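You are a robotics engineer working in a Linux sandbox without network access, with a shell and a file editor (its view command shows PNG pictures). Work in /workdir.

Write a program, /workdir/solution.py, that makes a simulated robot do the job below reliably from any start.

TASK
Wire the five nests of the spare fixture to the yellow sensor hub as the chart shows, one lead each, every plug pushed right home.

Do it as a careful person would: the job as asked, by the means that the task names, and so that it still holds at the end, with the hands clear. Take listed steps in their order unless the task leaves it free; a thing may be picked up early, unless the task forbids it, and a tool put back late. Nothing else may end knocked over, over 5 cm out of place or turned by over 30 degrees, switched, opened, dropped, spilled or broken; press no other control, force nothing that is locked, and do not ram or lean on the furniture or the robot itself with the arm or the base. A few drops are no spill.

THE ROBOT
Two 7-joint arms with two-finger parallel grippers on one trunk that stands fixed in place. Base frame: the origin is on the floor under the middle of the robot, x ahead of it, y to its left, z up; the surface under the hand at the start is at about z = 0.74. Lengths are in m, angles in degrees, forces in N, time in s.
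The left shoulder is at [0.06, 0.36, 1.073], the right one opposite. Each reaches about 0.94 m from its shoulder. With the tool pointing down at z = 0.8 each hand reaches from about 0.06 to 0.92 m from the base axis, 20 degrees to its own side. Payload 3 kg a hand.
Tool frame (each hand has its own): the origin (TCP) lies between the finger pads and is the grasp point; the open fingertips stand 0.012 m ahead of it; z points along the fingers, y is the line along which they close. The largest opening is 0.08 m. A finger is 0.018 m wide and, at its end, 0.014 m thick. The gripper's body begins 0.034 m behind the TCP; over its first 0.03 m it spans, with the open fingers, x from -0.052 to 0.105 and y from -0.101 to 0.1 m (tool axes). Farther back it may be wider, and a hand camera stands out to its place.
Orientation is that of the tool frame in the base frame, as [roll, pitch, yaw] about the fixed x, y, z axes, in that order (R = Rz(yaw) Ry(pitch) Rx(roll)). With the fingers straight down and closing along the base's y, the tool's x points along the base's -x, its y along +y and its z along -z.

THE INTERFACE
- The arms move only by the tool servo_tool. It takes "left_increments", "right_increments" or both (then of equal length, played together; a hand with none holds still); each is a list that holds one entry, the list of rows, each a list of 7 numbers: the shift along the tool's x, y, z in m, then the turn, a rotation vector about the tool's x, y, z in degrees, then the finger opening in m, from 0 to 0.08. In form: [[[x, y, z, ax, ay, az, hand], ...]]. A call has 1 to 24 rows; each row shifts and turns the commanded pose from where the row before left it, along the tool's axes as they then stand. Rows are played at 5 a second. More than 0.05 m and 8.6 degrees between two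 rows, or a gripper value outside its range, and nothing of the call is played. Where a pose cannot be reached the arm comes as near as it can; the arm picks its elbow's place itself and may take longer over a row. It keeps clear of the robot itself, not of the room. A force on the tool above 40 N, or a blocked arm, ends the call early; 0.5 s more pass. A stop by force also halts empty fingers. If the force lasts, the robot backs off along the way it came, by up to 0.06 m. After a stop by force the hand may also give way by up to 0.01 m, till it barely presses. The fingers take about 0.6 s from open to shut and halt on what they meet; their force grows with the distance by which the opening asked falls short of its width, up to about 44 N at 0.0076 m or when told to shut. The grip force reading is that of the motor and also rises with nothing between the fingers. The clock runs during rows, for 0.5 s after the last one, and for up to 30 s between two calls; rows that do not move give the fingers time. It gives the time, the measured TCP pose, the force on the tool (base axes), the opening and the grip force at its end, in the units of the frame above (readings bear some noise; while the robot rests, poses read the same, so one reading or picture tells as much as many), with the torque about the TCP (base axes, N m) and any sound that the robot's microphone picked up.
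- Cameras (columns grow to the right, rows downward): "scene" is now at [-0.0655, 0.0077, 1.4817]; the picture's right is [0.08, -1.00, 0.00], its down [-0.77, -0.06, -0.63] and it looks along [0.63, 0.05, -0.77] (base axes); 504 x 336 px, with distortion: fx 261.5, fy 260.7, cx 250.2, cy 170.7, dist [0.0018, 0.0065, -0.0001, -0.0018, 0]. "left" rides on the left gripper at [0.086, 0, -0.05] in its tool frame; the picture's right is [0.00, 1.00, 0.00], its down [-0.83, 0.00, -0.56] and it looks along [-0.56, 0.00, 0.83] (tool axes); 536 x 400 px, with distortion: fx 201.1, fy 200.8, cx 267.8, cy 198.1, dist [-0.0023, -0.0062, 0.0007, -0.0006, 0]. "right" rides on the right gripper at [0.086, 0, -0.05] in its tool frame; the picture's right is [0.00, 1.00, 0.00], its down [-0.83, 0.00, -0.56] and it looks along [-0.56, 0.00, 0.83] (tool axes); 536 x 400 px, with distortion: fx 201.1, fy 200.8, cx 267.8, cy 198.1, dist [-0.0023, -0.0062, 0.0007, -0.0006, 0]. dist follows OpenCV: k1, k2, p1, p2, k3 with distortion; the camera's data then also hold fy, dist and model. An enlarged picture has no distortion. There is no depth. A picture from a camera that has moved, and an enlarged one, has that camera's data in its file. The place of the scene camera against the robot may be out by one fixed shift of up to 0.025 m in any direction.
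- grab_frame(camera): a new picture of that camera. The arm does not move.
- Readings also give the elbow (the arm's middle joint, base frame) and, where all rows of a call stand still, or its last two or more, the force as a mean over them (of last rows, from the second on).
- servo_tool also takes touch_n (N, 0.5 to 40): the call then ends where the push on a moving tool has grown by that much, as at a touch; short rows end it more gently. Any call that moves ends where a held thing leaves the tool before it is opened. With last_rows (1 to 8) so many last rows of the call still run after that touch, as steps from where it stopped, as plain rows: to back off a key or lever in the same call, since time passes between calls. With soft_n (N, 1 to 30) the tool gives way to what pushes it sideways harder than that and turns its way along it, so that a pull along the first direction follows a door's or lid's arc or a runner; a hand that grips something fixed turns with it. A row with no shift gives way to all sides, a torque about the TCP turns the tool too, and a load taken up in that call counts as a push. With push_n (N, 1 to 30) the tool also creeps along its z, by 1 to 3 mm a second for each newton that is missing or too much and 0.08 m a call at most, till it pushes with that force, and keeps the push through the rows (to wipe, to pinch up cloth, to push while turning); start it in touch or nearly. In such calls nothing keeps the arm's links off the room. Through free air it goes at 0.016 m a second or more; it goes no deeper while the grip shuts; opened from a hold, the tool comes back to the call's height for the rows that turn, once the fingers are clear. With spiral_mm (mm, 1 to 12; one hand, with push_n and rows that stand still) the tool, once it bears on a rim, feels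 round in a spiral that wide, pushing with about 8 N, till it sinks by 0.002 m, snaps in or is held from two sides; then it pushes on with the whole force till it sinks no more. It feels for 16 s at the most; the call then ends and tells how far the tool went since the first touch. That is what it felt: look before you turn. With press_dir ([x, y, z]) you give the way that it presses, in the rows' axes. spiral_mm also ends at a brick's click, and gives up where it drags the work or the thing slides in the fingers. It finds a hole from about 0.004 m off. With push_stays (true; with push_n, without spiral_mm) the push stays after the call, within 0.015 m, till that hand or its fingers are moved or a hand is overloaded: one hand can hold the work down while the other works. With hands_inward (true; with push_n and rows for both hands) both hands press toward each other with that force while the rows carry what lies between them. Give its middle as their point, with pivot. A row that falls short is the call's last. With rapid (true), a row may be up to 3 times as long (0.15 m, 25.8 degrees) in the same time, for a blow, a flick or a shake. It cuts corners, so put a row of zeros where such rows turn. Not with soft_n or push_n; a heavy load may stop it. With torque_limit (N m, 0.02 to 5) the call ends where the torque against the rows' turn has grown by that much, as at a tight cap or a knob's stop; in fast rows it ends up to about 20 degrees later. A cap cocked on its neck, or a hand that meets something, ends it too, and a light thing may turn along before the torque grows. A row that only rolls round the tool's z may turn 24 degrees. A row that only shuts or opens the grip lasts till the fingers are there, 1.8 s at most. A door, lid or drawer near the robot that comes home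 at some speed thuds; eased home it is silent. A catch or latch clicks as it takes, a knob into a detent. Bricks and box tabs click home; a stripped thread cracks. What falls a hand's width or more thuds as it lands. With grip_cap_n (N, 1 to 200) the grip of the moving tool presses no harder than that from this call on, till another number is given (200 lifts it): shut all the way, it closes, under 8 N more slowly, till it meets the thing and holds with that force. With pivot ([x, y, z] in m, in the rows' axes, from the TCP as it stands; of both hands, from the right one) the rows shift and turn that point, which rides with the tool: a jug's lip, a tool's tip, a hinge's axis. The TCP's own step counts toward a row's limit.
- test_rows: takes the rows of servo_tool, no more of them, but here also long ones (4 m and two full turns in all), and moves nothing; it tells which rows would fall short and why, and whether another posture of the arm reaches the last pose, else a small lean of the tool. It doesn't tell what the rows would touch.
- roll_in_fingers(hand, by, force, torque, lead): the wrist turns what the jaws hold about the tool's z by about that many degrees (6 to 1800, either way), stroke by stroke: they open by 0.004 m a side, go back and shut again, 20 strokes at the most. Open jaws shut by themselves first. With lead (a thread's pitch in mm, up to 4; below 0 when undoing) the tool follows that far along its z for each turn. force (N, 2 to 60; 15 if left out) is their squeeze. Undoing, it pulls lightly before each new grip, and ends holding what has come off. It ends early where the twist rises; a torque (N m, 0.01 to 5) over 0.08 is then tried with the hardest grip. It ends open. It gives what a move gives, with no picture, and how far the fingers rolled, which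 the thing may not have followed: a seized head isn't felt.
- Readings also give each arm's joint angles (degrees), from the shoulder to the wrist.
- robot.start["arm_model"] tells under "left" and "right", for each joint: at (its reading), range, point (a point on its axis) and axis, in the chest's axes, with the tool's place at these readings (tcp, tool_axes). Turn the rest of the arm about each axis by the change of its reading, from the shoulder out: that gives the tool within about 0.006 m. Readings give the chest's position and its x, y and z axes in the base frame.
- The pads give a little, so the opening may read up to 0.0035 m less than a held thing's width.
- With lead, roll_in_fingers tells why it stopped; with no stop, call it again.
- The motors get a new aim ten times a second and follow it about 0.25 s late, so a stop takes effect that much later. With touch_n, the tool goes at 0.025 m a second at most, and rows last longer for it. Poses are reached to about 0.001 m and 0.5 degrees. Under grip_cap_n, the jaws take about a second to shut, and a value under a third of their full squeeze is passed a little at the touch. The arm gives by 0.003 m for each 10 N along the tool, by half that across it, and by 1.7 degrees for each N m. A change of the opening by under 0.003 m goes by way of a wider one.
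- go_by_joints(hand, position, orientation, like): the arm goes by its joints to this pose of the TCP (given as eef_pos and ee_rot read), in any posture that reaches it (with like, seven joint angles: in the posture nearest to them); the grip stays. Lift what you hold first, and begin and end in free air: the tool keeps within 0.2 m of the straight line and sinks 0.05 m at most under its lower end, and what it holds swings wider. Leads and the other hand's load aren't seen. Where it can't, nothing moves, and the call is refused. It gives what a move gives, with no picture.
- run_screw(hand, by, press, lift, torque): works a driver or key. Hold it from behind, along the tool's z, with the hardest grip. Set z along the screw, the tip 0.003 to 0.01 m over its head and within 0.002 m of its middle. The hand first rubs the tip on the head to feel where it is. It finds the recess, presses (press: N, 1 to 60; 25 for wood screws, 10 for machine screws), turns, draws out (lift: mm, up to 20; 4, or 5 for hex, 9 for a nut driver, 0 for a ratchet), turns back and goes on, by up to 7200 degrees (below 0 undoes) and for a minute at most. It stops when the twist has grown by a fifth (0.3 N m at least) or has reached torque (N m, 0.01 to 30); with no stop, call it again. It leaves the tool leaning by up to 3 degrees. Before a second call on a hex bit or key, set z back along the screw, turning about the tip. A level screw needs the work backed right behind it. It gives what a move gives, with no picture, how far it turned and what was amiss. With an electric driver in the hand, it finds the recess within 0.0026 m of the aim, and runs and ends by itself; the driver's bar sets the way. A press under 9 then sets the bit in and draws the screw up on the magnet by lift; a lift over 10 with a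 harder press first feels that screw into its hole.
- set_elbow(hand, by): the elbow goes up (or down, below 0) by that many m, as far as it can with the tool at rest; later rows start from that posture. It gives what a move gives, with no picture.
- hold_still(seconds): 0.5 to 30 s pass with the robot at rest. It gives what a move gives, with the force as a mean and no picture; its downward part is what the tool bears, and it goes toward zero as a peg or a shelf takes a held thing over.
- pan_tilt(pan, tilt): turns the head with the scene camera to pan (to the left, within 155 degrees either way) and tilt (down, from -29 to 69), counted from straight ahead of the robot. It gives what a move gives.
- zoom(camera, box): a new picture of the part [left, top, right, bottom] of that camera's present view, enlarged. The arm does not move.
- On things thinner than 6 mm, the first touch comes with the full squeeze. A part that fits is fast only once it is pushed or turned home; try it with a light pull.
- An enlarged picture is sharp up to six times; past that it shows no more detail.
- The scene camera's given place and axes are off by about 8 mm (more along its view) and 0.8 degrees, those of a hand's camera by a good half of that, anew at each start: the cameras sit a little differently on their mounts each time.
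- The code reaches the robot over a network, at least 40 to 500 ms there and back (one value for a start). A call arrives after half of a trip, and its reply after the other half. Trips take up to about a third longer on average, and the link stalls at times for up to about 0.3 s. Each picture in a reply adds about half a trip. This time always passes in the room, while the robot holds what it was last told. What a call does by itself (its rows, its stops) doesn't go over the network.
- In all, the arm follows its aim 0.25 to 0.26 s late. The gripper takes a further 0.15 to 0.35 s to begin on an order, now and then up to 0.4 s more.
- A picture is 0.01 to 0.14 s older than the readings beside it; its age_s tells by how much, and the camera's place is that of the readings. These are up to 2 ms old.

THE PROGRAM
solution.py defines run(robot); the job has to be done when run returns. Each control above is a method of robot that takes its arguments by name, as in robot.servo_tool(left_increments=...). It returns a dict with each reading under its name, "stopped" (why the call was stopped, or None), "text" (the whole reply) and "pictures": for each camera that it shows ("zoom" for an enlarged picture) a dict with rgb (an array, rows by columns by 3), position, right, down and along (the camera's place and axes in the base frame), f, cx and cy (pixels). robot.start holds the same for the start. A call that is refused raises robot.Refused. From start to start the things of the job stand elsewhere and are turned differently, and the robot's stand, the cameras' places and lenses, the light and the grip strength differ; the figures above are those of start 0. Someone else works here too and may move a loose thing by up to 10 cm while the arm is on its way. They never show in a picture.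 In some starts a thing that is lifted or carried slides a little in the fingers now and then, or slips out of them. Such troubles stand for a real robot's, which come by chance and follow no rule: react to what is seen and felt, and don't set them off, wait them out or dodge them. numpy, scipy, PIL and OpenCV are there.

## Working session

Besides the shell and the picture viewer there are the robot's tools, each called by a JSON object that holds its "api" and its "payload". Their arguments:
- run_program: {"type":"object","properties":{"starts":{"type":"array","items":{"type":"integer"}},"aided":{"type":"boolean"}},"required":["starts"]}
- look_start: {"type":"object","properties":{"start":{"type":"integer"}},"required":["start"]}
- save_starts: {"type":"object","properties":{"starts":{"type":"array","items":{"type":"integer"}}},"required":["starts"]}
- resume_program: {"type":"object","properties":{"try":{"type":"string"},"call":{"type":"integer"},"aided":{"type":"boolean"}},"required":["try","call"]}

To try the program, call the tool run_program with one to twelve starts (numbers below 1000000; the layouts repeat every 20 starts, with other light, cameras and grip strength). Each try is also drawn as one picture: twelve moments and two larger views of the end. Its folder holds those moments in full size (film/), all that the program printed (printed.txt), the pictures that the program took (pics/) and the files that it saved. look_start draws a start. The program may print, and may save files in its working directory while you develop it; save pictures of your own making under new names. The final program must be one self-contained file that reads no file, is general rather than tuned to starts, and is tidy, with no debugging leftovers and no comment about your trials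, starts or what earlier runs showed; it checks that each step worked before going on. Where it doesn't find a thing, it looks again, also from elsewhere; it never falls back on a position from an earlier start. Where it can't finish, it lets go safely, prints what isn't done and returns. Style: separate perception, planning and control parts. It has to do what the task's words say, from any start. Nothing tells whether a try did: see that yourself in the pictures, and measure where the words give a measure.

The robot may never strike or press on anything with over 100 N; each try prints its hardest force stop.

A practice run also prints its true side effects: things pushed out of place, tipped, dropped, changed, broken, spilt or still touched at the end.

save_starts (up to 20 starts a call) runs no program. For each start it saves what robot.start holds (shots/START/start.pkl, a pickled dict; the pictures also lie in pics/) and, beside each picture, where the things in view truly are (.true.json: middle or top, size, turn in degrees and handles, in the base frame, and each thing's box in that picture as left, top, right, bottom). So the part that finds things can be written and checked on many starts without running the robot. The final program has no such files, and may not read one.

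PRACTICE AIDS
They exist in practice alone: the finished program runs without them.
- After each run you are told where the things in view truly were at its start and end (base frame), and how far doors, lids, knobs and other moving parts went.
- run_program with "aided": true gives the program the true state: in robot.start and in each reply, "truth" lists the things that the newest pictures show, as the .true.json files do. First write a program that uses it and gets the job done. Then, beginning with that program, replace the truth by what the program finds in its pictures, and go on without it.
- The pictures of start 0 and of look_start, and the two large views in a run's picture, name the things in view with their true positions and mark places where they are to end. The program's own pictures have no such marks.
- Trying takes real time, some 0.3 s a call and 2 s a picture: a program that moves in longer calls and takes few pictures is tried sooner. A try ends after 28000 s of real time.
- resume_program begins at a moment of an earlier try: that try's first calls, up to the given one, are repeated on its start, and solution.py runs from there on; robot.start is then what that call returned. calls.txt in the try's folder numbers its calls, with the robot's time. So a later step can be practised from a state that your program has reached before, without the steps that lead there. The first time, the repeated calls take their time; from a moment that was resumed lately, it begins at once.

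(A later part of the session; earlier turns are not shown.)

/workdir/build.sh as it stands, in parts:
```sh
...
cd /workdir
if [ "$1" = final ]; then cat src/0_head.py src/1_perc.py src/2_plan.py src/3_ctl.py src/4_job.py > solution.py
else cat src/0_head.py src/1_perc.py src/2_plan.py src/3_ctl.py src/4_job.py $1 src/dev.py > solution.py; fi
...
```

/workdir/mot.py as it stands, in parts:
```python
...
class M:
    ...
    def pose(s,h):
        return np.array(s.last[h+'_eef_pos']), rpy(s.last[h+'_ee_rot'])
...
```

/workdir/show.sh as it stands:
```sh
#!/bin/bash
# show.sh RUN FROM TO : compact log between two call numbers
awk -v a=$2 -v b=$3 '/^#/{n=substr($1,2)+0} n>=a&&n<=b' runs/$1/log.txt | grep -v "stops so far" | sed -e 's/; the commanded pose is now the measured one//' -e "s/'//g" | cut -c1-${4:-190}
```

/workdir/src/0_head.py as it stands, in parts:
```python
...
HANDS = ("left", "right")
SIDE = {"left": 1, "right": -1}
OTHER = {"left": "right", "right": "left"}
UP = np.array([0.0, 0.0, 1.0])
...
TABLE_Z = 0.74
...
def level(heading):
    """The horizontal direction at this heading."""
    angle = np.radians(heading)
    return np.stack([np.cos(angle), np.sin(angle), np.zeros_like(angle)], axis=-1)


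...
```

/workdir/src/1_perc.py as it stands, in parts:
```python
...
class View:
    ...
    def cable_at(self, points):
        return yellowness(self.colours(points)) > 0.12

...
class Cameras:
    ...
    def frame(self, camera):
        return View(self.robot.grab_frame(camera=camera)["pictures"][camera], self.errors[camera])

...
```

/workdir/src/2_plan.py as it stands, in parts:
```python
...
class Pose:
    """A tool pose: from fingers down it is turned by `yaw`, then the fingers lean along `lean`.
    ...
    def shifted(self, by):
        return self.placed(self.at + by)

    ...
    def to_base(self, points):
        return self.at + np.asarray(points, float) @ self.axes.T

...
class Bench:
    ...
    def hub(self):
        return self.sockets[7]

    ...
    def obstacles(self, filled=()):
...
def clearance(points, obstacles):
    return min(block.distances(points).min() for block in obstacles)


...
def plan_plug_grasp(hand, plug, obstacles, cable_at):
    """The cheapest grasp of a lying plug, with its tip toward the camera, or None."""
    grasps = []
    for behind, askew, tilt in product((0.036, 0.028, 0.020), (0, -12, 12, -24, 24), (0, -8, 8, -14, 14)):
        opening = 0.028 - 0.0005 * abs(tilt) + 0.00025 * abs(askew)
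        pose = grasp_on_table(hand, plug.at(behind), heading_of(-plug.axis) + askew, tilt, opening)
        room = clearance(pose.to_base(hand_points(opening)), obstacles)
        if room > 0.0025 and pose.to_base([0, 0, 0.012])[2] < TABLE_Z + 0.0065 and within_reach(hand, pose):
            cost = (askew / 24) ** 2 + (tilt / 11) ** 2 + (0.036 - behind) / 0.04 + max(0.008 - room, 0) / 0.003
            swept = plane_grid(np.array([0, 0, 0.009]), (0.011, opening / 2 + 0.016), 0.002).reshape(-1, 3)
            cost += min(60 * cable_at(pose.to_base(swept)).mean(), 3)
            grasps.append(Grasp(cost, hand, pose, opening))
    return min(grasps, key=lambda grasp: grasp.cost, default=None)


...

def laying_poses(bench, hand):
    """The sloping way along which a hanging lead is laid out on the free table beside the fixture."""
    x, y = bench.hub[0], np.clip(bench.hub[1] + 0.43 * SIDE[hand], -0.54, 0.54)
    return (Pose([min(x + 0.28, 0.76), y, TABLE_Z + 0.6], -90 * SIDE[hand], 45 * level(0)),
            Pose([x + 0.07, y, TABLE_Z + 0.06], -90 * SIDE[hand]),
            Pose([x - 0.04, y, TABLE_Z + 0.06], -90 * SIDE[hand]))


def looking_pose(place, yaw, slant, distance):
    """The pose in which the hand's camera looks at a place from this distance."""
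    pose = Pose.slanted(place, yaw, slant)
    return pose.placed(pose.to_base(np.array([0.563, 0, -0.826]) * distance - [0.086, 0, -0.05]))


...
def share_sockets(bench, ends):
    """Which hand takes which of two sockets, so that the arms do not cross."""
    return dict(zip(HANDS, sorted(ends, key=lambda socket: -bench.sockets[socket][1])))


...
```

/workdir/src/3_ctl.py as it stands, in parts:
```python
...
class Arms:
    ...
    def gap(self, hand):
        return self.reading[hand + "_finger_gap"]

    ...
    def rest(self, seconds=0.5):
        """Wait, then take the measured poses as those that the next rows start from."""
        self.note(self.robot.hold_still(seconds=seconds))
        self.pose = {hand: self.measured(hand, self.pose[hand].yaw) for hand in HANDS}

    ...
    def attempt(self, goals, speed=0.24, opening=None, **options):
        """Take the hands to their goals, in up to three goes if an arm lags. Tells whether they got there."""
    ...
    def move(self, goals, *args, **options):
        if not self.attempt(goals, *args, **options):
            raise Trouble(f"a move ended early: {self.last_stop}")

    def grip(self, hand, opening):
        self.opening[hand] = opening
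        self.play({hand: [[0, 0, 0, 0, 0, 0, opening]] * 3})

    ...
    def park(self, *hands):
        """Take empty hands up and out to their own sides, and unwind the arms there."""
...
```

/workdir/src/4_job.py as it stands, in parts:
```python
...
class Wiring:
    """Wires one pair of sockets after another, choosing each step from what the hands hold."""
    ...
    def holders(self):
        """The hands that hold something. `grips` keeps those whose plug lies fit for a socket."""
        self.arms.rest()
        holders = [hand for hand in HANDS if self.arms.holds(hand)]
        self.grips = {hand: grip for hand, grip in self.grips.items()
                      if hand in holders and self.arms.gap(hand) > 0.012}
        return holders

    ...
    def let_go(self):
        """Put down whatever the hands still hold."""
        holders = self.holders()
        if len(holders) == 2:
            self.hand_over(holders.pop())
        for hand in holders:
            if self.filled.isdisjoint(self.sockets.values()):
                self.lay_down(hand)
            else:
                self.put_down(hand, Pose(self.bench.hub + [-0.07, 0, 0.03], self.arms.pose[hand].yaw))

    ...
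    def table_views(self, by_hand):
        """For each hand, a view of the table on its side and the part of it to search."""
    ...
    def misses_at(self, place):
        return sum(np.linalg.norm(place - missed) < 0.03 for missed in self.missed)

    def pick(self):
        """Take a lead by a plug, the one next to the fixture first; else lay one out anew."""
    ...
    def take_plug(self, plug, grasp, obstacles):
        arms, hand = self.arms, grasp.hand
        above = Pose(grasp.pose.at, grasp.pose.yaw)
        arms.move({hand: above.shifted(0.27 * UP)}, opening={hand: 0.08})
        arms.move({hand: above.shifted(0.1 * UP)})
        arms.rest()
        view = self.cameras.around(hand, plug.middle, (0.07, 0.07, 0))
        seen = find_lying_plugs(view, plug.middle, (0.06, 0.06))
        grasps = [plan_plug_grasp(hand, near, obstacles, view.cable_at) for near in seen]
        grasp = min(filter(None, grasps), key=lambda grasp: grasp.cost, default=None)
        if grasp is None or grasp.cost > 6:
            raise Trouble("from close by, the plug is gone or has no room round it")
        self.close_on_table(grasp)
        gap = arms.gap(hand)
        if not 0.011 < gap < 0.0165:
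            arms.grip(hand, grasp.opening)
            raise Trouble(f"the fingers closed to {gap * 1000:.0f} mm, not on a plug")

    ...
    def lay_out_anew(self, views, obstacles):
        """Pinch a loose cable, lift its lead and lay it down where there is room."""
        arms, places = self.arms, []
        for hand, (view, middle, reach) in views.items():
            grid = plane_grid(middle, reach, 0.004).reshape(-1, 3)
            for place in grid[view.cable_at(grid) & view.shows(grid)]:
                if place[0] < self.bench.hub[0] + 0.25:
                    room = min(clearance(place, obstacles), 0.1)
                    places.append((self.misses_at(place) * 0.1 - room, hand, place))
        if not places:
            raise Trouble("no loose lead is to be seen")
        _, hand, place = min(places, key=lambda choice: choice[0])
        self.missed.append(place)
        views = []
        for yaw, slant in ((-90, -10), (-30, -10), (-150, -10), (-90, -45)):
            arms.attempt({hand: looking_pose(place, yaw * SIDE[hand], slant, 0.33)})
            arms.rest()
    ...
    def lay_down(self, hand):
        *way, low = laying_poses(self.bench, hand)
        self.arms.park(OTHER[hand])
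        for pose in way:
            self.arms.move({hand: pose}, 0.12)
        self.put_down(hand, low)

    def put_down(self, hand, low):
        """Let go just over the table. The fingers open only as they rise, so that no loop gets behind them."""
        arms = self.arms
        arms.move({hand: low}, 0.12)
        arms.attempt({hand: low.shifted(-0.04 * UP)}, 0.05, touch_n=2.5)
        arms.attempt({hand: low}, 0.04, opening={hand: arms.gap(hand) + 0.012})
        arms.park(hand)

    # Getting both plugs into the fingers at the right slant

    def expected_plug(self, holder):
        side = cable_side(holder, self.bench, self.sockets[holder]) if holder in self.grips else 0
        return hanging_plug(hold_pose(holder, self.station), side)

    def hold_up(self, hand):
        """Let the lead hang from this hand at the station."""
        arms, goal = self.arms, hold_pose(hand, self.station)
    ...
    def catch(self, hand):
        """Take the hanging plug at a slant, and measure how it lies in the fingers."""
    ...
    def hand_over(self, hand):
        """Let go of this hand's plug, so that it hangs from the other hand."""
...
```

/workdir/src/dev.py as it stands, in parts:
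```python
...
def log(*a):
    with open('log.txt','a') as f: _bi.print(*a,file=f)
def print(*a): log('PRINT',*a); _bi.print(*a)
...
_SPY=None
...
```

```bash
cd /workdir && python3 - <<'E'
import re
p='src/2_plan.py'; s=open(p).read()
old=s[s.index('def laying_poses'):s.index('def looking_pose')]
new='''def laying_poses(bench, hand):
    """The way along which a hanging lead is laid out beside the fixture, trailing straight behind the fingers."""
    x, y = max(bench.hub[0] - 0.02, 0.47), np.clip(bench.hub[1] + 0.43 * SIDE[hand], -0.54, 0.54)
    return (Pose([min(x + 0.26, 0.76), y, TABLE_Z + 0.6], 0, 45 * level(0)),
            Pose([x + 0.1, y, TABLE_Z + 0.11]), Pose([x, y, TABLE_Z + 0.11]))


'''
s=s.replace(old,new)
s=s.replace("cost += min(60 * cable_at(pose.to_base(swept)).mean(), 3)","cost += min(60 * cable_at(pose.to_base(swept)).mean(), 4)")
open(p,'w').write(s)
p='src/4_job.py'; s=open(p).read()
old=s[s.index('    def put_down'):s.index('    # Getting both plugs')]
new='''    def put_down(self, hand, above):
        """Set a plug down on the table. A cable is let go while it hangs, so that no loop gets round a finger."""
        arms = self.arms
        arms.move({hand: above}, 0.12)
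        if arms.gap(hand) > 0.008:
            arms.attempt({hand: above.shifted(-0.095 * UP)}, 0.025, touch_n=2.5)
        arms.grip(hand, 0.03)
        arms.rest(1)
        arms.park(hand)

'''
s=s.replace(old,new)
s=s.replace("""        *way, low = laying_poses(self.bench, hand)""","""        *way, above = laying_poses(self.bench, hand)""").replace("self.put_down(hand, low)","self.put_down(hand, above)")
s=s.replace("Pose(self.bench.hub + [-0.07, 0, 0.03], self.arms.pose[hand].yaw)","Pose(self.bench.hub + [-0.07, 0, 0.076], self.arms.pose[hand].yaw)")
s=s.replace("if grasp is None or grasp.cost > 6:","if grasp is None or grasp.cost > 4 * self.misses_at(plug.middle):")
s=s.replace("""                    room = min(clearance(place, obstacles), 0.1)
""","""                    room = min(clearance(place, obstacles), 0.1) - max(0.46 - place[0], 0)
""")
open(p,'w').write(s)
E
cat > src/x2.py <<'E'

def _after(self,what):
    self.cameras.frame('scene'); log('AFTER',what,[t['centre'] for t in _SPY.truth if t['name'].startswith('sensor') and t['centre'][2]>.77 and t['name']!='sensor hub'])
def _w(self):
    for k in range(9):
        self.arms.park(*HANDS)
        if self.arms.reading['time_s']>640: break
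        self.sockets=share_sockets(self.bench,self.pairs[0]); what=('cable','plug','cable','caught')[(k+int(self.bench.hub[0]*20))%4]
        try:
            if what=='cable':
                v=self.table_views(False); h=HANDS[k//2%2]
                self.lay_out_anew({h:v[h]},self.bench.obstacles())
            else:
                self.pick(); h=self.holders()[0]
                if what=='caught':
                    self.hold_up(h); self.catch(OTHER[h]); self.hand_over(h); h=OTHER[h]
                self.lay_down(h)
        except Trouble as t: print(what,t); continue
        _after(self,what)
Wiring.wire_all=_w
E
./build.sh src/x2.py
```

```text
(no output)
```

{"api": "run_program", "payload": {"starts": [20,22,25,26,27,29,30,34,36,31,37,32], "aided": true}}

```text
start 20: the program ran to its end; ended at 771 s after 332 calls; force stops 0; side effects: none; picture: runs/022_start20/film.png
truly, at the start (base frame, m): sensor lead middle [0.559, 0.531, 0.743]; sensor plug middle [0.706, 0.466, 0.747], turned -119.0 degrees; sensor plug middle [0.636, 0.464, 0.747], turned -119.0 degrees; sensor lead middle [0.446, 0.417, 0.743]; sensor plug middle [0.605, 0.398, 0.747], turned -102.0 degrees; sensor plug middle [0.538, 0.375, 0.747], turned -102.0 degrees; sensor lead middle [0.497, 0.335, 0.743]; sensor plug middle [0.656, 0.313, 0.747], turned -103.0 degrees; sensor plug middle [0.589, 0.292, 0.747], turned -103.0 degrees; sensor lead middle [0.613, -0.274, 0.743]; sensor plug middle [0.727, -0.17, 0.747], turned -52.0 degrees; sensor plug middle [0.702, -0.235, 0.747], turned -52.0 degrees; sensor lead middle [0.487, -0.316, 0.743]; sensor plug middle [0.625, -0.396, 0.747], turned -126.0 degrees; sensor plug middle [0.556, -0.391, 0.747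], turned -126.0 degrees; wiring chart middle [0.862, 0.098, 0.873], turned -71.0 degrees
truly, at the end (base frame, m): sensor lead middle [0.558, 0.53, 0.743]; sensor plug middle [0.706, 0.467, 0.747], turned -119.0 degrees; sensor plug middle [0.633, 0.463, 0.748], turned -117.0 degrees; sensor lead middle [0.637, 0.381, 0.745]; sensor plug middle [0.466, 0.454, 0.751], turned 86.0 degrees; sensor plug middle [0.743, 0.493, 0.748], turned -14.0 degrees; sensor lead middle [0.527, 0.473, 0.747]; sensor plug middle [0.68, 0.461, 0.748], turned 73.0 degrees; sensor plug middle [0.619, 0.445, 0.747], turned 66.0 degrees; sensor lead middle [0.613, -0.274, 0.743]; sensor plug middle [0.727, -0.17, 0.747], turned -52.0 degrees; sensor plug middle [0.702, -0.235, 0.747], turned -52.0 degrees; sensor lead middle [0.538, 0.358, 0.747]; sensor plug middle [0.494, 0.482, 0.75], turned 61.0 degrees; sensor plug middle [0.646, 0.422, 0.747], turned -34.0 degrees
plug the hand touched something above the table
caught the hand touched something above the table
All five leads are wired.

start 22: the program ran to its end; ended at 671 s after 256 calls; force stops 0; side effects: none; picture: runs/022_start22/film.png
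truly, at the start (base frame, m): sensor lead middle [0.71, 0.384, 0.743]; sensor plug middle [0.866, 0.414, 0.747], turned -81.0 degrees; sensor plug middle [0.812, 0.37, 0.747], turned -81.0 degrees; sensor lead middle [0.503, 0.33, 0.743]; sensor plug middle [0.662, 0.347, 0.747], turned -89.0 degrees; sensor plug middle [0.602, 0.31, 0.747], turned -89.0 degrees; sensor lead middle [0.664, 0.337, 0.748]; sensor plug middle [0.811, 0.293, 0.747], turned -104.0 degrees; sensor plug middle [0.745, 0.272, 0.747], turned -104.0 degrees; sensor lead middle [0.701, -0.253, 0.743]; sensor plug middle [0.842, -0.184, 0.747], turned -74.0 degrees; sensor plug middle [0.794, -0.235, 0.747], turned -74.0 degrees; sensor lead middle [0.604, -0.237, 0.747]; sensor plug middle [0.753, -0.289, 0.747], turned -113.0 degrees; sensor plug middle [0.684, -0.299, 0.747], turned -113.0 degrees
truly, at the end (base frame, m): sensor lead middle [0.711, 0.381, 0.743]; sensor plug middle [0.867, 0.413, 0.748], turned -75.0 degrees; sensor plug middle [0.812, 0.37, 0.748], turned -81.0 degrees; sensor lead middle [0.64, 0.551, 0.744]; sensor plug middle [0.782, 0.425, 0.748], turned -149.0 degrees; sensor plug middle [0.499, 0.461, 0.749], turned 146.0 degrees; sensor lead middle [0.629, 0.33, 0.746]; sensor plug middle [0.785, 0.301, 0.748], turned -98.0 degrees; sensor plug middle [0.711, 0.276, 0.748], turned -97.0 degrees; sensor lead middle [0.532, -0.443, 0.745]; sensor plug middle [0.682, -0.489, 0.748], turned -115.0 degrees; sensor plug middle [0.622, -0.421, 0.748], turned -76.0 degrees; sensor lead middle [0.551, 0.476, 0.755]; sensor plug middle [0.705, 0.479, 0.748], turned 96.0 degrees; sensor plug middle [0.515, 0.432, 0.748], turned 108.0 degrees
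All five leads are wired.

start 25: the program ran to its end; ended at 646 s after 262 calls; force stops 0; side effects: none; picture: runs/022_start25/film.png
truly, at the start (base frame, m): sensor lead middle [0.498, 0.277, 0.744]; sensor plug middle [0.64, 0.349, 0.747], turned -67.0 degrees; sensor plug middle [0.599, 0.292, 0.747], turned -70.0 degrees; sensor lead middle [0.684, 0.234, 0.743]; sensor plug middle [0.843, 0.252, 0.747], turned -89.0 degrees; sensor plug middle [0.784, 0.215, 0.747], turned -89.0 degrees; sensor lead middle [0.505, 0.188, 0.743]; sensor plug middle [0.66, 0.149, 0.747], turned -109.0 degrees; sensor plug middle [0.592, 0.136, 0.747], turned -110.0 degrees; sensor lead middle [0.557, -0.468, 0.743]; sensor plug middle [0.7, -0.397, 0.747], turned -69.0 degrees; sensor plug middle [0.657, -0.452, 0.747], turned -69.0 degrees; sensor lead middle [0.629, -0.525, 0.743]; sensor plug middle [0.769, -0.449, 0.747], turned -67.0 degrees; sensor plug middle [0.728, -0.505, 0.747], turned -67.0 degrees
truly, at the end (base frame, m): sensor lead middle [0.531, 0.33, 0.752]; sensor plug middle [0.677, 0.333, 0.748], turned -106.0 degrees; sensor plug middle [0.641, 0.319, 0.748], turned -82.0 degrees; sensor lead middle [0.685, 0.232, 0.743]; sensor plug middle [0.844, 0.253, 0.748], turned -89.0 degrees; sensor plug middle [0.784, 0.215, 0.748], turned -88.0 degrees; sensor lead middle [0.611, 0.281, 0.746]; sensor plug middle [0.771, 0.339, 0.748], turned -73.0 degrees; sensor plug middle [0.482, 0.321, 0.75], turned 89.0 degrees; sensor lead middle [0.553, -0.525, 0.743]; sensor plug middle [0.699, -0.537, 0.748], turned -95.0 degrees; sensor plug middle [0.664, -0.548, 0.748], turned -95.0 degrees; sensor lead middle [0.603, 0.255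, 0.75]; sensor plug middle [0.794, 0.292, 0.748], turned 104.0 degrees; sensor plug middle [0.472, 0.336, 0.747], turned -80.0 degrees
All five leads are wired.

start 26: the program ran to its end; ended at 738 s after 296 calls; force stops 1, the hardest at 40 N; side effects: none; picture: runs/022_start26/film.png
truly, at the start (base frame, m): sensor lead middle [0.509, 0.463, 0.743]; sensor plug middle [0.668, 0.476, 0.747], turned -91.0 degrees; sensor plug middle [0.608, 0.441, 0.747], turned -91.0 degrees; sensor lead middle [0.402, 0.38, 0.743]; sensor plug middle [0.559, 0.407, 0.747], turned -86.0 degrees; sensor plug middle [0.502, 0.366, 0.747], turned -86.0 degrees; sensor lead middle [0.507, 0.28, 0.743]; sensor plug middle [0.643, 0.341, 0.747], turned -57.0 degrees; sensor plug middle [0.614, 0.291, 0.747], turned -58.0 degrees; sensor lead middle [0.465, -0.273, 0.743]; sensor plug middle [0.62, -0.237, 0.747], turned -82.0 degrees; sensor plug middle [0.566, -0.28, 0.747], turned -82.0 degrees; sensor lead middle [0.535, -0.401, 0.743]; sensor plug middle [0.683, -0.341, 0.747], turned -73.0 degrees; sensor plug middle [0.636, -0.393, 0.747], turned -73.0 degrees
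truly, at the end (base frame, m): sensor lead middle [0.514, 0.45, 0.752]; sensor plug middle [0.654, 0.424, 0.747], turned 102.0 degrees; sensor plug middle [0.63, 0.473, 0.748], turned 92.0 degrees; sensor lead middle [0.575, 0.377, 0.75]; sensor plug middle [0.737, 0.388, 0.748], turned -95.0 degrees; sensor plug middle [0.476, 0.456, 0.757], turned 66.0 degrees; sensor lead middle [0.48, 0.41, 0.748]; sensor plug middle [0.59, 0.494, 0.748], turned -51.0 degrees; sensor plug middle [0.596, 0.443, 0.748], turned -50.0 degrees; sensor lead middle [0.465, -0.273, 0.743]; sensor plug middle [0.62, -0.237, 0.747], turned -82.0 degrees; sensor plug middle [0.566, -0.28, 0.747], turned -82.0 degrees; sensor lead middle [0.561, 0.395, 0.746]; sensor plug middle [0.445, 0.432, 0.747], turned 162.0 degrees; sensor plug middle [0.69, 0.445, 0.747], turned -4.0 degrees
All five leads are wired.

start 27: the program ran to its end; ended at 657 s after 286 calls; force stops 1, the hardest at 40 N; side effects: none; picture: runs/022_start27/film.png
truly, at the start (base frame, m): sensor lead middle [0.549, 0.463, 0.743]; sensor plug middle [0.706, 0.495, 0.747], turned -84.0 degrees; sensor plug middle [0.65, 0.453, 0.747], turned -84.0 degrees; sensor lead middle [0.611, 0.343, 0.743]; sensor plug middle [0.748, 0.424, 0.747], turned -65.0 degrees; sensor plug middle [0.709, 0.366, 0.747], turned -65.0 degrees; sensor lead middle [0.686, 0.306, 0.746]; sensor plug middle [0.836, 0.348, 0.747], turned -74.0 degrees; sensor plug middle [0.788, 0.296, 0.747], turned -74.0 degrees; sensor lead middle [0.59, -0.18, 0.749]; sensor plug middle [0.725, -0.256, 0.747], turned -120.0 degrees; sensor plug middle [0.655, -0.257, 0.747], turned -120.0 degrees; sensor lead middle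 [0.638, -0.36, 0.743]; sensor plug middle [0.797, -0.365, 0.747], turned -97.0 degrees; sensor plug middle [0.733, -0.393, 0.747], turned -97.0 degrees
truly, at the end (base frame, m): sensor lead middle [0.574, 0.448, 0.746]; sensor plug middle [0.668, 0.417, 0.748], turned -137.0 degrees; sensor plug middle [0.706, 0.464, 0.749], turned -70.0 degrees; sensor lead middle [0.58, -0.322, 0.757]; sensor plug middle [0.736, -0.332, 0.748], turned -84.0 degrees; sensor plug middle [0.587, -0.383, 0.747], turned 138.0 degrees; sensor lead middle [0.662, 0.346, 0.749]; sensor plug middle [0.558, 0.477, 0.748], turned 75.0 degrees; sensor plug middle [0.776, 0.419, 0.748], turned -26.0 degrees; sensor lead middle [0.59, -0.18, 0.749]; sensor plug middle [0.725, -0.256, 0.747], turned -120.0 degrees; sensor plug middle [0.655, -0.257, 0.747], turned -120.0 degrees; sensor lead middle [0.678, 0.428, 0.755]; sensor plug middle [0.819, 0.547, 0.748], turned 128.0 degrees; sensor plug middle [0.554, 0.45, 0.749], turned -84.0 degrees
cable the fingers missed the cable
cable the hand touched something above the table
All five leads are wired.

start 29: the program ran to its end; ended at 718 s after 272 calls; force stops 0; side effects: none; picture: runs/022_start29/film.png
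truly, at the start (base frame, m): sensor lead middle [0.458, 0.334, 0.743]; sensor plug middle [0.617, 0.345, 0.747], turned -92.0 degrees; sensor plug middle [0.556, 0.311, 0.747], turned -92.0 degrees; sensor lead middle [0.54, 0.325, 0.747]; sensor plug middle [0.675, 0.248, 0.747], turned -119.0 degrees; sensor plug middle [0.605, 0.246, 0.747], turned -119.0 degrees; sensor lead middle [0.49, 0.192, 0.743]; sensor plug middle [0.65, 0.187, 0.747], turned -97.0 degrees; sensor plug middle [0.586, 0.159, 0.747], turned -97.0 degrees; sensor lead middle [0.442, -0.322, 0.743]; sensor plug middle [0.585, -0.393, 0.747], turned -122.0 degrees; sensor plug middle [0.515, -0.392, 0.747], turned -122.0 degrees; sensor lead middle [0.443, -0.562, 0.743]; sensor plug middle [0.586, -0.49, 0.747], turned -69.0 degrees; sensor plug middle [0.543, -0.545, 0.747], turned -69.0 degrees
truly, at the end (base frame, m): sensor lead middle [0.523, 0.3, 0.747]; sensor plug middle [0.603, 0.271, 0.748], turned -147.0 degrees; sensor plug middle [0.664, 0.304, 0.751], turned -81.0 degrees; sensor lead middle [0.511, -0.502, 0.759]; sensor plug middle [0.655, -0.524, 0.748], turned -69.0 degrees; sensor plug middle [0.511, -0.564, 0.748], turned 124.0 degrees; sensor lead middle [0.545, 0.175, 0.754]; sensor plug middle [0.63, 0.283, 0.747], turned 171.0 degrees; sensor plug middle [0.629, 0.238, 0.754], turned 114.0 degrees; sensor lead middle [0.644, -0.506, 0.746]; sensor plug middle [0.841, -0.568, 0.748], turned -98.0 degrees; sensor plug middle [0.465, -0.546, 0.748], turned 84.0 degrees; sensor lead middle [0.48, -0.536, 0.752]; sensor plug middle [0.621, -0.569, 0.749], turned -106.0 degrees; sensor plug middle [0.586, -0.54, 0.748], turned -90.0 degrees
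plug the hand touched something above the table
All five leads are wired.

start 30: the program ran to its end; ended at 708 s after 294 calls; force stops 2, the hardest at 40 N; side effects: none; picture: runs/022_start30/film.png
truly, at the start (base frame, m): sensor lead middle [0.562, 0.443, 0.743]; sensor plug middle [0.721, 0.447, 0.747], turned -94.0 degrees; sensor plug middle [0.659, 0.415, 0.747], turned -94.0 degrees; sensor lead middle [0.44, 0.362, 0.743]; sensor plug middle [0.599, 0.344, 0.747], turned -102.0 degrees; sensor plug middle [0.533, 0.321, 0.747], turned -102.0 degrees; sensor lead middle [0.522, 0.291, 0.743]; sensor plug middle [0.682, 0.277, 0.747], turned -102.0 degrees; sensor plug middle [0.616, 0.255, 0.747], turned -102.0 degrees; sensor lead middle [0.522, -0.287, 0.743]; sensor plug middle [0.682, -0.294, 0.747], turned -103.0 degrees; sensor plug middle [0.616, -0.316, 0.747], turned -103.0 degrees; sensor lead middle [0.496, -0.383, 0.743]; sensor plug middle [0.656, -0.389, 0.747], turned -97.0 degrees; sensor plug middle [0.591, -0.417, 0.747], turned -97.0 degrees; wiring chart middle [0.849, -0.052, 0.873], turned -95.0 degrees
truly, at the end (base frame, m): sensor lead middle [0.562, 0.443, 0.743]; sensor plug middle [0.721, 0.447, 0.747], turned -94.0 degrees; sensor plug middle [0.66, 0.416, 0.748], turned -93.0 degrees; sensor lead middle [0.632, -0.518, 0.756]; sensor plug middle [0.455, -0.453, 0.764], turned -98.0 degrees; sensor plug middle [0.715, -0.46, 0.748], turned 45.0 degrees; sensor lead middle [0.509, 0.4, 0.745]; sensor plug middle [0.656, 0.368, 0.748], turned -105.0 degrees; sensor plug middle [0.61, 0.369, 0.748], turned -109.0 degrees; sensor lead middle [0.634, -0.446, 0.753]; sensor plug middle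 [0.815, -0.536, 0.748], turned -120.0 degrees; sensor plug middle [0.465, -0.462, 0.747], turned 74.0 degrees; sensor lead middle [0.48, -0.498, 0.753]; sensor plug middle [0.385, -0.627, 0.748], turned 139.0 degrees; sensor plug middle [0.569, -0.558, 0.748], turned -121.0 degrees
All five leads are wired.

start 34: the program ran to its end; ended at 680 s after 277 calls; force stops 0; side effects: none; picture: runs/022_start34/film.png
truly, at the start (base frame, m): sensor lead middle [0.562, 0.363, 0.743]; sensor plug middle [0.722, 0.358, 0.747], turned -97.0 degrees; sensor plug middle [0.658, 0.33, 0.747], turned -97.0 degrees; sensor lead middle [0.464, 0.301, 0.743]; sensor plug middle [0.623, 0.286, 0.747], turned -101.0 degrees; sensor plug middle [0.557, 0.262, 0.747], turned -101.0 degrees; sensor lead middle [0.548, 0.232, 0.743]; sensor plug middle [0.706, 0.255, 0.747], turned -90.0 degrees; sensor plug middle [0.647, 0.219, 0.747], turned -90.0 degrees; sensor lead middle [0.515, -0.335, 0.743]; sensor plug middle [0.675, -0.346, 0.747], turned -100.0 degrees; sensor plug middle [0.609, -0.372, 0.747], turned -100.0 degrees; sensor lead middle [0.51, -0.419, 0.743]; sensor plug middle [0.669, -0.436, 0.747], turned -101.0 degrees; sensor plug middle [0.603, -0.459, 0.747], turned -101.0 degrees; wiring chart middle [0.903, -0.197, 0.873], turned -73.0 degrees
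truly, at the end (base frame, m): sensor lead middle [0.515, 0.335, 0.753]; sensor plug middle [0.633, 0.338, 0.747], turned 120.0 degrees; sensor plug middle [0.631, 0.31, 0.749], turned 74.0 degrees; sensor lead middle [0.611, -0.575, 0.748]; sensor plug middle [0.446, -0.516, 0.751], turned 47.0 degrees; sensor plug middle [0.722, -0.512, 0.748], turned 65.0 degrees; sensor lead middle [0.452, 0.317, 0.746]; sensor plug middle [0.606, 0.342, 0.747], turned 111.0 degrees; sensor plug middle [0.548, 0.352, 0.748], turned 103.0 degrees; sensor lead middle [0.515, -0.334, 0.743]; sensor plug middle [0.675, -0.346, 0.747], turned -100.0 degrees; sensor plug middle [0.609, -0.371, 0.748], turned -102.0 degrees; sensor lead middle [0.626, -0.56, 0.744]; sensor plug middle [0.464, -0.5, 0.749], turned 51.0 degrees; sensor plug middle [0.629, -0.435, 0.748], turned 30.0 degrees
cable the hand touched something above the table
All five leads are wired.

start 36: the program ran to its end; ended at 758 s after 275 calls; force stops 2, the hardest at 40 N; side effects: none; picture: runs/022_start36/film.png
truly, at the start (base frame, m): sensor lead middle [0.402, 0.323, 0.743]; sensor plug middle [0.559, 0.351, 0.747], turned -85.0 degrees; sensor plug middle [0.502, 0.31, 0.747], turned -85.0 degrees; sensor lead middle [0.459, 0.21, 0.743]; sensor plug middle [0.615, 0.243, 0.747], turned -83.0 degrees; sensor plug middle [0.56, 0.2, 0.747], turned -83.0 degrees; sensor lead middle [0.49, 0.152, 0.743]; sensor plug middle [0.65, 0.158, 0.747], turned -93.0 degrees; sensor plug middle [0.588, 0.125, 0.747], turned -93.0 degrees; sensor lead middle [0.428, -0.388, 0.748]; sensor plug middle [0.568, -0.386, 0.747], turned -115.0 degrees; sensor plug middle [0.498, -0.391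, 0.747], turned -119.0 degrees; sensor lead middle [0.5, -0.452, 0.745]; sensor plug middle [0.659, -0.469, 0.747], turned -101.0 degrees; sensor plug middle [0.593, -0.492, 0.747], turned -102.0 degrees; wiring chart middle [0.84, -0.084, 0.873], turned -85.0 degrees
truly, at the end (base frame, m): sensor lead middle [0.537, 0.259, 0.747]; sensor plug middle [0.702, 0.29, 0.748], turned -90.0 degrees; sensor plug middle [0.424, 0.28, 0.748], turned 96.0 degrees; sensor lead middle [0.587, 0.262, 0.745]; sensor plug middle [0.744, 0.317, 0.747], turned -81.0 degrees; sensor plug middle [0.47, 0.303, 0.747], turned 99.0 degrees; sensor lead middle [0.613, 0.218, 0.748]; sensor plug middle [0.461, 0.323, 0.751], turned 62.0 degrees; sensor plug middle [0.756, 0.298, 0.747], turned -47.0 degrees; sensor lead middle [0.512, -0.594, 0.75]; sensor plug middle [0.628, -0.543, 0.748], turned -100.0 degrees; sensor plug middle [0.595, -0.575, 0.748], turned -95.0 degrees; sensor lead middle [0.395, -0.585, 0.746]; sensor plug middle [0.533, -0.535, 0.748], turned 110.0 degrees; sensor plug middle [0.499, -0.564, 0.748], turned 94.0 degrees
cable the fingers missed the cable
caught the hand touched something above the table
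All five leads are wired.

start 31: the program ran to its end; ended at 731 s after 264 calls; force stops 0; side effects: none; picture: runs/022_start31/film.png
truly, at the start (base frame, m): sensor lead middle [0.589, 0.374, 0.743]; sensor plug middle [0.745, 0.339, 0.747], turned -108.0 degrees; sensor plug middle [0.677, 0.323, 0.747], turned -108.0 degrees; sensor lead middle [0.492, 0.306, 0.743]; sensor plug middle [0.636, 0.235, 0.747], turned -122.0 degrees; sensor plug middle [0.566, 0.236, 0.747], turned -122.0 degrees; sensor lead middle [0.704, 0.239, 0.743]; sensor plug middle [0.852, 0.177, 0.747], turned -118.0 degrees; sensor plug middle [0.782, 0.174, 0.747], turned -118.0 degrees; sensor lead middle [0.645, -0.419, 0.743]; sensor plug middle [0.805, -0.415, 0.747], turned -94.0 degrees; sensor plug middle [0.742, -0.447, 0.747], turned -94.0 degrees; sensor lead middle [0.49, -0.596, 0.743]; sensor plug middle [0.617, -0.5, 0.747], turned -58.0 degrees; sensor plug middle [0.585, -0.562, 0.747], turned -58.0 degrees
truly, at the end (base frame, m): sensor lead middle [0.594, 0.381, 0.743]; sensor plug middle [0.745, 0.34, 0.748], turned -111.0 degrees; sensor plug middle [0.69, 0.349, 0.748], turned -102.0 degrees; sensor lead middle [0.587, 0.174, 0.75]; sensor plug middle [0.525, 0.294, 0.75], turned 42.0 degrees; sensor plug middle [0.552, 0.283, 0.757], turned 18.0 degrees; sensor lead middle [0.633, 0.201, 0.745]; sensor plug middle [0.792, 0.243, 0.748], turned -84.0 degrees; sensor plug middle [0.526, 0.268, 0.747], turned 77.0 degrees; sensor lead middle [0.639, 0.37, 0.751]; sensor plug middle [0.516, 0.33, 0.747], turned 31.0 degrees; sensor plug middle [0.734, 0.27, 0.748], turned 20.0 degrees; sensor lead middle [0.538, -0.536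, 0.746]; sensor plug middle [0.69, -0.507, 0.748], turned 97.0 degrees; sensor plug middle [0.638, -0.529, 0.748], turned 83.0 degrees
All five leads are wired.

start 37: the program ran to its end; ended at 668 s after 287 calls; force stops 0; side effects: none; picture: runs/022_start37/film.png
truly, at the start (base frame, m): sensor lead middle [0.67, 0.425, 0.743]; sensor plug middle [0.823, 0.38, 0.747], turned -112.0 degrees; sensor plug middle [0.754, 0.369, 0.747], turned -112.0 degrees; sensor lead middle [0.61, 0.318, 0.743]; sensor plug middle [0.769, 0.305, 0.747], turned -100.0 degrees; sensor plug middle [0.704, 0.28, 0.747], turned -100.0 degrees; sensor lead middle [0.517, 0.089, 0.743]; sensor plug middle [0.637, 0.195, 0.747], turned -54.0 degrees; sensor plug middle [0.61, 0.13, 0.747], turned -54.0 degrees; sensor lead middle [0.584, -0.373, 0.745]; sensor plug middle [0.745, -0.331, 0.747], turned -79.0 degrees; sensor plug middle [0.679, -0.389, 0.748], turned -82.0 degrees; sensor lead middle [0.642, -0.416, 0.743]; sensor plug middle [0.798, -0.391, 0.747], turned -86.0 degrees; sensor plug middle [0.745, -0.428, 0.747], turned -87.0 degrees
truly, at the end (base frame, m): sensor lead middle [0.67, 0.425, 0.743]; sensor plug middle [0.823, 0.38, 0.747], turned -112.0 degrees; sensor plug middle [0.754, 0.369, 0.747], turned -113.0 degrees; sensor lead middle [0.597, 0.372, 0.745]; sensor plug middle [0.73, 0.359, 0.747], turned -101.0 degrees; sensor plug middle [0.716, 0.333, 0.748], turned -107.0 degrees; sensor lead middle [0.719, -0.534, 0.746]; sensor plug middle [0.567, -0.536, 0.747], turned -159.0 degrees; sensor plug middle [0.836, -0.652, 0.748], turned 26.0 degrees; sensor lead middle [0.591, -0.537, 0.752]; sensor plug middle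 [0.747, -0.513, 0.748], turned -76.0 degrees; sensor plug middle [0.688, -0.54, 0.749], turned -77.0 degrees; sensor lead middle [0.722, -0.555, 0.746]; sensor plug middle [0.552, -0.498, 0.751], turned 65.0 degrees; sensor plug middle [0.751, -0.424, 0.748], turned 18.0 degrees
caught a move ended early: out of reach
plug the hand touched something above the table
All five leads are wired.

start 32: the program ran to its end; ended at 652 s after 286 calls; force stops 1, the hardest at 40 N; side effects: none; picture: runs/022_start32/film.png
truly, at the start (base frame, m): sensor lead middle [0.554, 0.378, 0.743]; sensor plug middle [0.71, 0.416, 0.747], turned -81.0 degrees; sensor plug middle [0.656, 0.372, 0.747], turned -81.0 degrees; sensor lead middle [0.708, 0.286, 0.743]; sensor plug middle [0.867, 0.299, 0.747], turned -91.0 degrees; sensor plug middle [0.806, 0.264, 0.747], turned -91.0 degrees; sensor lead middle [0.448, 0.269, 0.743]; sensor plug middle [0.604, 0.236, 0.747], turned -107.0 degrees; sensor plug middle [0.536, 0.219, 0.747], turned -107.0 degrees; sensor lead middle [0.526, -0.349, 0.743]; sensor plug middle [0.678, -0.301, 0.747], turned -78.0 degrees; sensor plug middle [0.628, -0.349, 0.747], turned -78.0 degrees; sensor lead middle [0.642, -0.285, 0.758]; sensor plug middle [0.78, -0.362, 0.747], turned -125.0 degrees; sensor plug middle [0.71, -0.357, 0.747], turned -125.0 degrees
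truly, at the end (base frame, m): sensor lead middle [0.555, 0.377, 0.743]; sensor plug middle [0.709, 0.424, 0.747], turned -83.0 degrees; sensor plug middle [0.657, 0.366, 0.748], turned -80.0 degrees; sensor lead middle [0.708, 0.286, 0.743]; sensor plug middle [0.867, 0.299, 0.747], turned -91.0 degrees; sensor plug middle [0.806, 0.264, 0.747], turned -91.0 degrees; sensor lead middle [0.503, 0.362, 0.749]; sensor plug middle [0.6, 0.372, 0.748], turned -102.0 degrees; sensor plug middle [0.639, 0.404, 0.749], turned -75.0 degrees; sensor lead middle [0.542, 0.439, 0.752]; sensor plug middle [0.448, 0.49, 0.748], turned 158.0 degrees; sensor plug middle [0.717, 0.408, 0.749], turned -78.0 degrees; sensor lead middle [0.622, -0.504, 0.756]; sensor plug middle [0.492, -0.489, 0.748], turned 13.0 degrees; sensor plug middle [0.769, -0.591, 0.748], turned 48.0 degrees
plug the hand touched something above the table
cable the fingers missed the cable
caught the hand touched something above the table
All five leads are wired.
```

```bash
cd /workdir; for d in runs/022_*; do echo "== $d $(grep -c AFTER $d/log.txt) $(grep AFTER $d/log.txt | cut -c7-90 | tr '\n' ';')"; grep -E "thud|out of reach" $d/log.txt | cut -c1-150 | uniq -c | head -4; grep -B1 "passed its limit" $d/log.txt | grep '^#' | cut -c1-170; done
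```

```text
== runs/022_start20 6 cable [];cable [];cable [];plug [];cable [];caught [];
== runs/022_start22 5 cable [];caught [];cable [];plug [];cable [];
== runs/022_start25 5 cable [];caught [];cable [];plug [];cable [];
== runs/022_start26 6 cable [];plug [];cable [];caught [];cable [];plug [];
#168 t401.1 _w/pick/take_plug/close_on_table/glide {'touch_n': 3} R7 [426,-431,752] F[0,-1,0] g28.5 J[-20,20,3,156,-26,3,64]
== runs/022_start27 4 caught [];cable [];plug [];caught [];
#117 t253.6 _w/lay_out_anew/close_on_table/glide {'touch_n': 3} L7 [521,481,752] F[0,0,1] g21.8 J[1,28,-12,138,23,14,-193]
== runs/022_start29 5 plug [];cable [];caught [];cable [];cable [];
== runs/022_start30 6 cable [];plug [];cable [];caught [];cable [];plug [];
#133 t297.8 _w/lay_out_anew/close_on_table/glide {'touch_n': 3} R7 [406,-390,752] F[-1,1,0] g22.3 J[2,19,0,160,30,0,-135]
#166 t381.9 _w/pick/take_plug/close_on_table/glide {'touch_n': 3} L7 [590,345,752] F[0,0,1] g27.8 J[4,32,-2,128,4,19,-192]
== runs/022_start31 5 cable [];caught [];cable [];plug [];cable [];
      1    TEXT left hand out of reach, approached as far as the arm can: row 11 (row 11: the arm is stretched; short by 0.004 m and 5.0 degrees)
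      1    TEXT left hand out of reach, approached as far as the arm can: row 2 (row 2: the arm is stretched; short by 0.007 m and 7.0 degrees)
      1    TEXT left hand out of reach, approached as far as the arm can: row 2 (row 2: the arm is stretched; short by 0.008 m and 6.0 degrees)
== runs/022_start32 4 cable [];caught [];cable [];cable [];
#241 t541.6 _w/pick/take_plug/close_on_table/glide {'touch_n': 3} L8 [702,424,767] F[0,0,0] g28.1 J[5,43,-11,103,14,34,-187]
== runs/022_start34 5 plug [];cable [];caught [[0.443, -0.452, 0.956], [0.413, -0.514, 1.06]];plug [];cable [];
== runs/022_start36 5 plug [];cable [];cable [];plug [];cable [];
      1    TEXT heard: thud
#177 t452.9 _w/lay_out_anew/close_on_table/glide {'touch_n': 3} L7 [402,299,752] F[0,0,1] g21.8 J[24,20,-3,158,45,1,-196]
#254 t683.0 _w/lay_out_anew/close_on_table/glide {'touch_n': 3} R7 [473,-533,752] F[0,0,0] g21.8 J[-13,25,-6,144,14,10,-190]
== runs/022_start37 5 caught [];cable [];plug [];cable [];cable [];
      1    TEXT right hand out of reach, approached as far as the arm can: row 7 (row 7: joint 7 at its end (1 is at the shoulder); short by 0.007 m and 4.0 d
      1    TEXT right hand out of reach, approached as far as the arm can: row 3 (row 3: joint 7 at its end (1 is at the shoulder); short by 0.005 m and 3.0 d
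      1    TEXT right hand out of reach, approached as far as the arm can: row 2 (row 2: joint 7 at its end (1 is at the shoulder); short by 0.003 m and 2.0 d
      1 PRINT caught a move ended early: out of reach
```

```bash
cd /workdir && python3 - <<'E'
import glob,re
for run in ('016','017','020','021','022'):
    n=k=0
    for f in sorted(glob.glob(f'runs/{run}_*/log.txt')):
        L=[l for l in open(f) if 'stops so far' not in l]
        for i,l in enumerate(L):
            if 'close_on_table/glide' in l and 'touch_n' in l and L[i+1].startswith('   TEXT'):
                n+=1
                if 'passed its limit' in L[i+1]: k+=1
    print(run,n,k)
E
./show.sh 022_start26 160 172 150; grep -n "" runs/022_start26/calls.txt | sed -n 166,170p | cut -c1-600;  ./show.sh 022_start30 128 136 150; ./show.sh 022_start32 237 243 150
```

```text
016 0 0
017 0 0
020 0 0
021 33 2
022 74 7
#160 t389.7 _w/pick/take_plug/glide  R18 [430,-427,1022] F[0,0,0] g79.9 J[-28,-28,17,153,10,54,36]
#161 t391.9 _w/pick/take_plug/glide  R8 [430,-426,853] F[0,0,-1] g79.9 J[-31,-1,21,160,1,20,43]
 LYING 0163 1 of 1 [[421, -425] h125 err[-0.5, -0.7, -1.2]]
#164 t395.0 _w/pick/take_plug/close_on_table/glide  R2 [425,-432,811] F[1,0,-1] g28.5 J[-30,7,16,160,-10,12,51]
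#165 t396.4 _w/pick/take_plug/close_on_table/glide  R4 [425,-432,773] F[0,0,0] g28.5 J[-23,16,7,158,-20,6,59]
#167 t399.5 _w/pick/take_plug/close_on_table/glide {touch_n: 3} R7 [425,-430,757] F[-1,0,0] g28.5 J[-21,19,4,156,-26,3,63]
#168 t401.1 _w/pick/take_plug/close_on_table/glide {touch_n: 3} R7 [426,-431,752] F[0,-1,0] g28.5 J[-20,20,3,156,-26,3,64]
   TEXT stopped in row 6 (right hand): the force on the tool passed its limit at 40 N (the readings are from after the stop)
#171 t404.3 _w/pick/take_plug/close_on_table/glide  R2 [426,-431,753] F[0,0,0] g28.5 J[-20,20,3,156,-26,3,64]
#172 t405.9 _w/pick/take_plug/close_on_table/grip  R3 [426,-431,753] F[0,0,0] g13.7 J[-20,20,3,156,-26,3,64]
166:166 397.5 s hold_still
167:167 399.5 s servo_tool
168:168 401.1 s servo_tool
169:169 402.2 s hold_still
170:170 403.3 s hold_still
#128 t289.3 _w/lay_out_anew/glide  R12 [405,-390,1001] F[0,0,0] g22.3 J[13,-32,-19,159,-13,51,-102]
#129 t291.5 _w/lay_out_anew/close_on_table/glide  R8 [406,-389,813] F[0,-1,0] g22.3 J[21,4,-23,164,10,11,-119]
#130 t292.9 _w/lay_out_anew/close_on_table/glide  R4 [404,-389,774] F[0,1,0] g22.3 J[10,14,-7,162,27,4,-132]
#132 t296.1 _w/lay_out_anew/close_on_table/glide {touch_n: 3} R8 [406,-390,756] F[0,-1,0] g22.3 J[3,18,-1,160,30,1,-135]
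#133 t297.8 _w/lay_out_anew/close_on_table/glide {touch_n: 3} R7 [406,-390,752] F[-1,1,0] g22.3 J[2,19,0,160,30,0,-135]
   TEXT stopped in row 6 (right hand): the force on the tool passed its limit at 40 N (the readings are from after the stop)
#136 t300.9 _w/lay_out_anew/close_on_table/glide  R2 [406,-390,753] F[0,0,0] g22.3 J[3,19,0,160,30,0,-135]
#238 t537.4 _w/pick/take_plug/close_on_table/glide  L2 [702,424,813] F[0,0,-1] g27.8 J[5,38,-11,104,12,38,-186]
#239 t538.8 _w/pick/take_plug/close_on_table/glide  L4 [702,423,774] F[1,1,0] g27.8 J[5,42,-11,103,13,35,-187]
#241 t541.6 _w/pick/take_plug/close_on_table/glide {touch_n: 3} L8 [702,424,767] F[0,0,0] g28.1 J[5,43,-11,103,14,34,-187]
   TEXT stopped in row 5 (left hand): the force on the tool passed its limit at 40 N (the readings are from after the stop)
PRINT caught the hand touched something above the table
```

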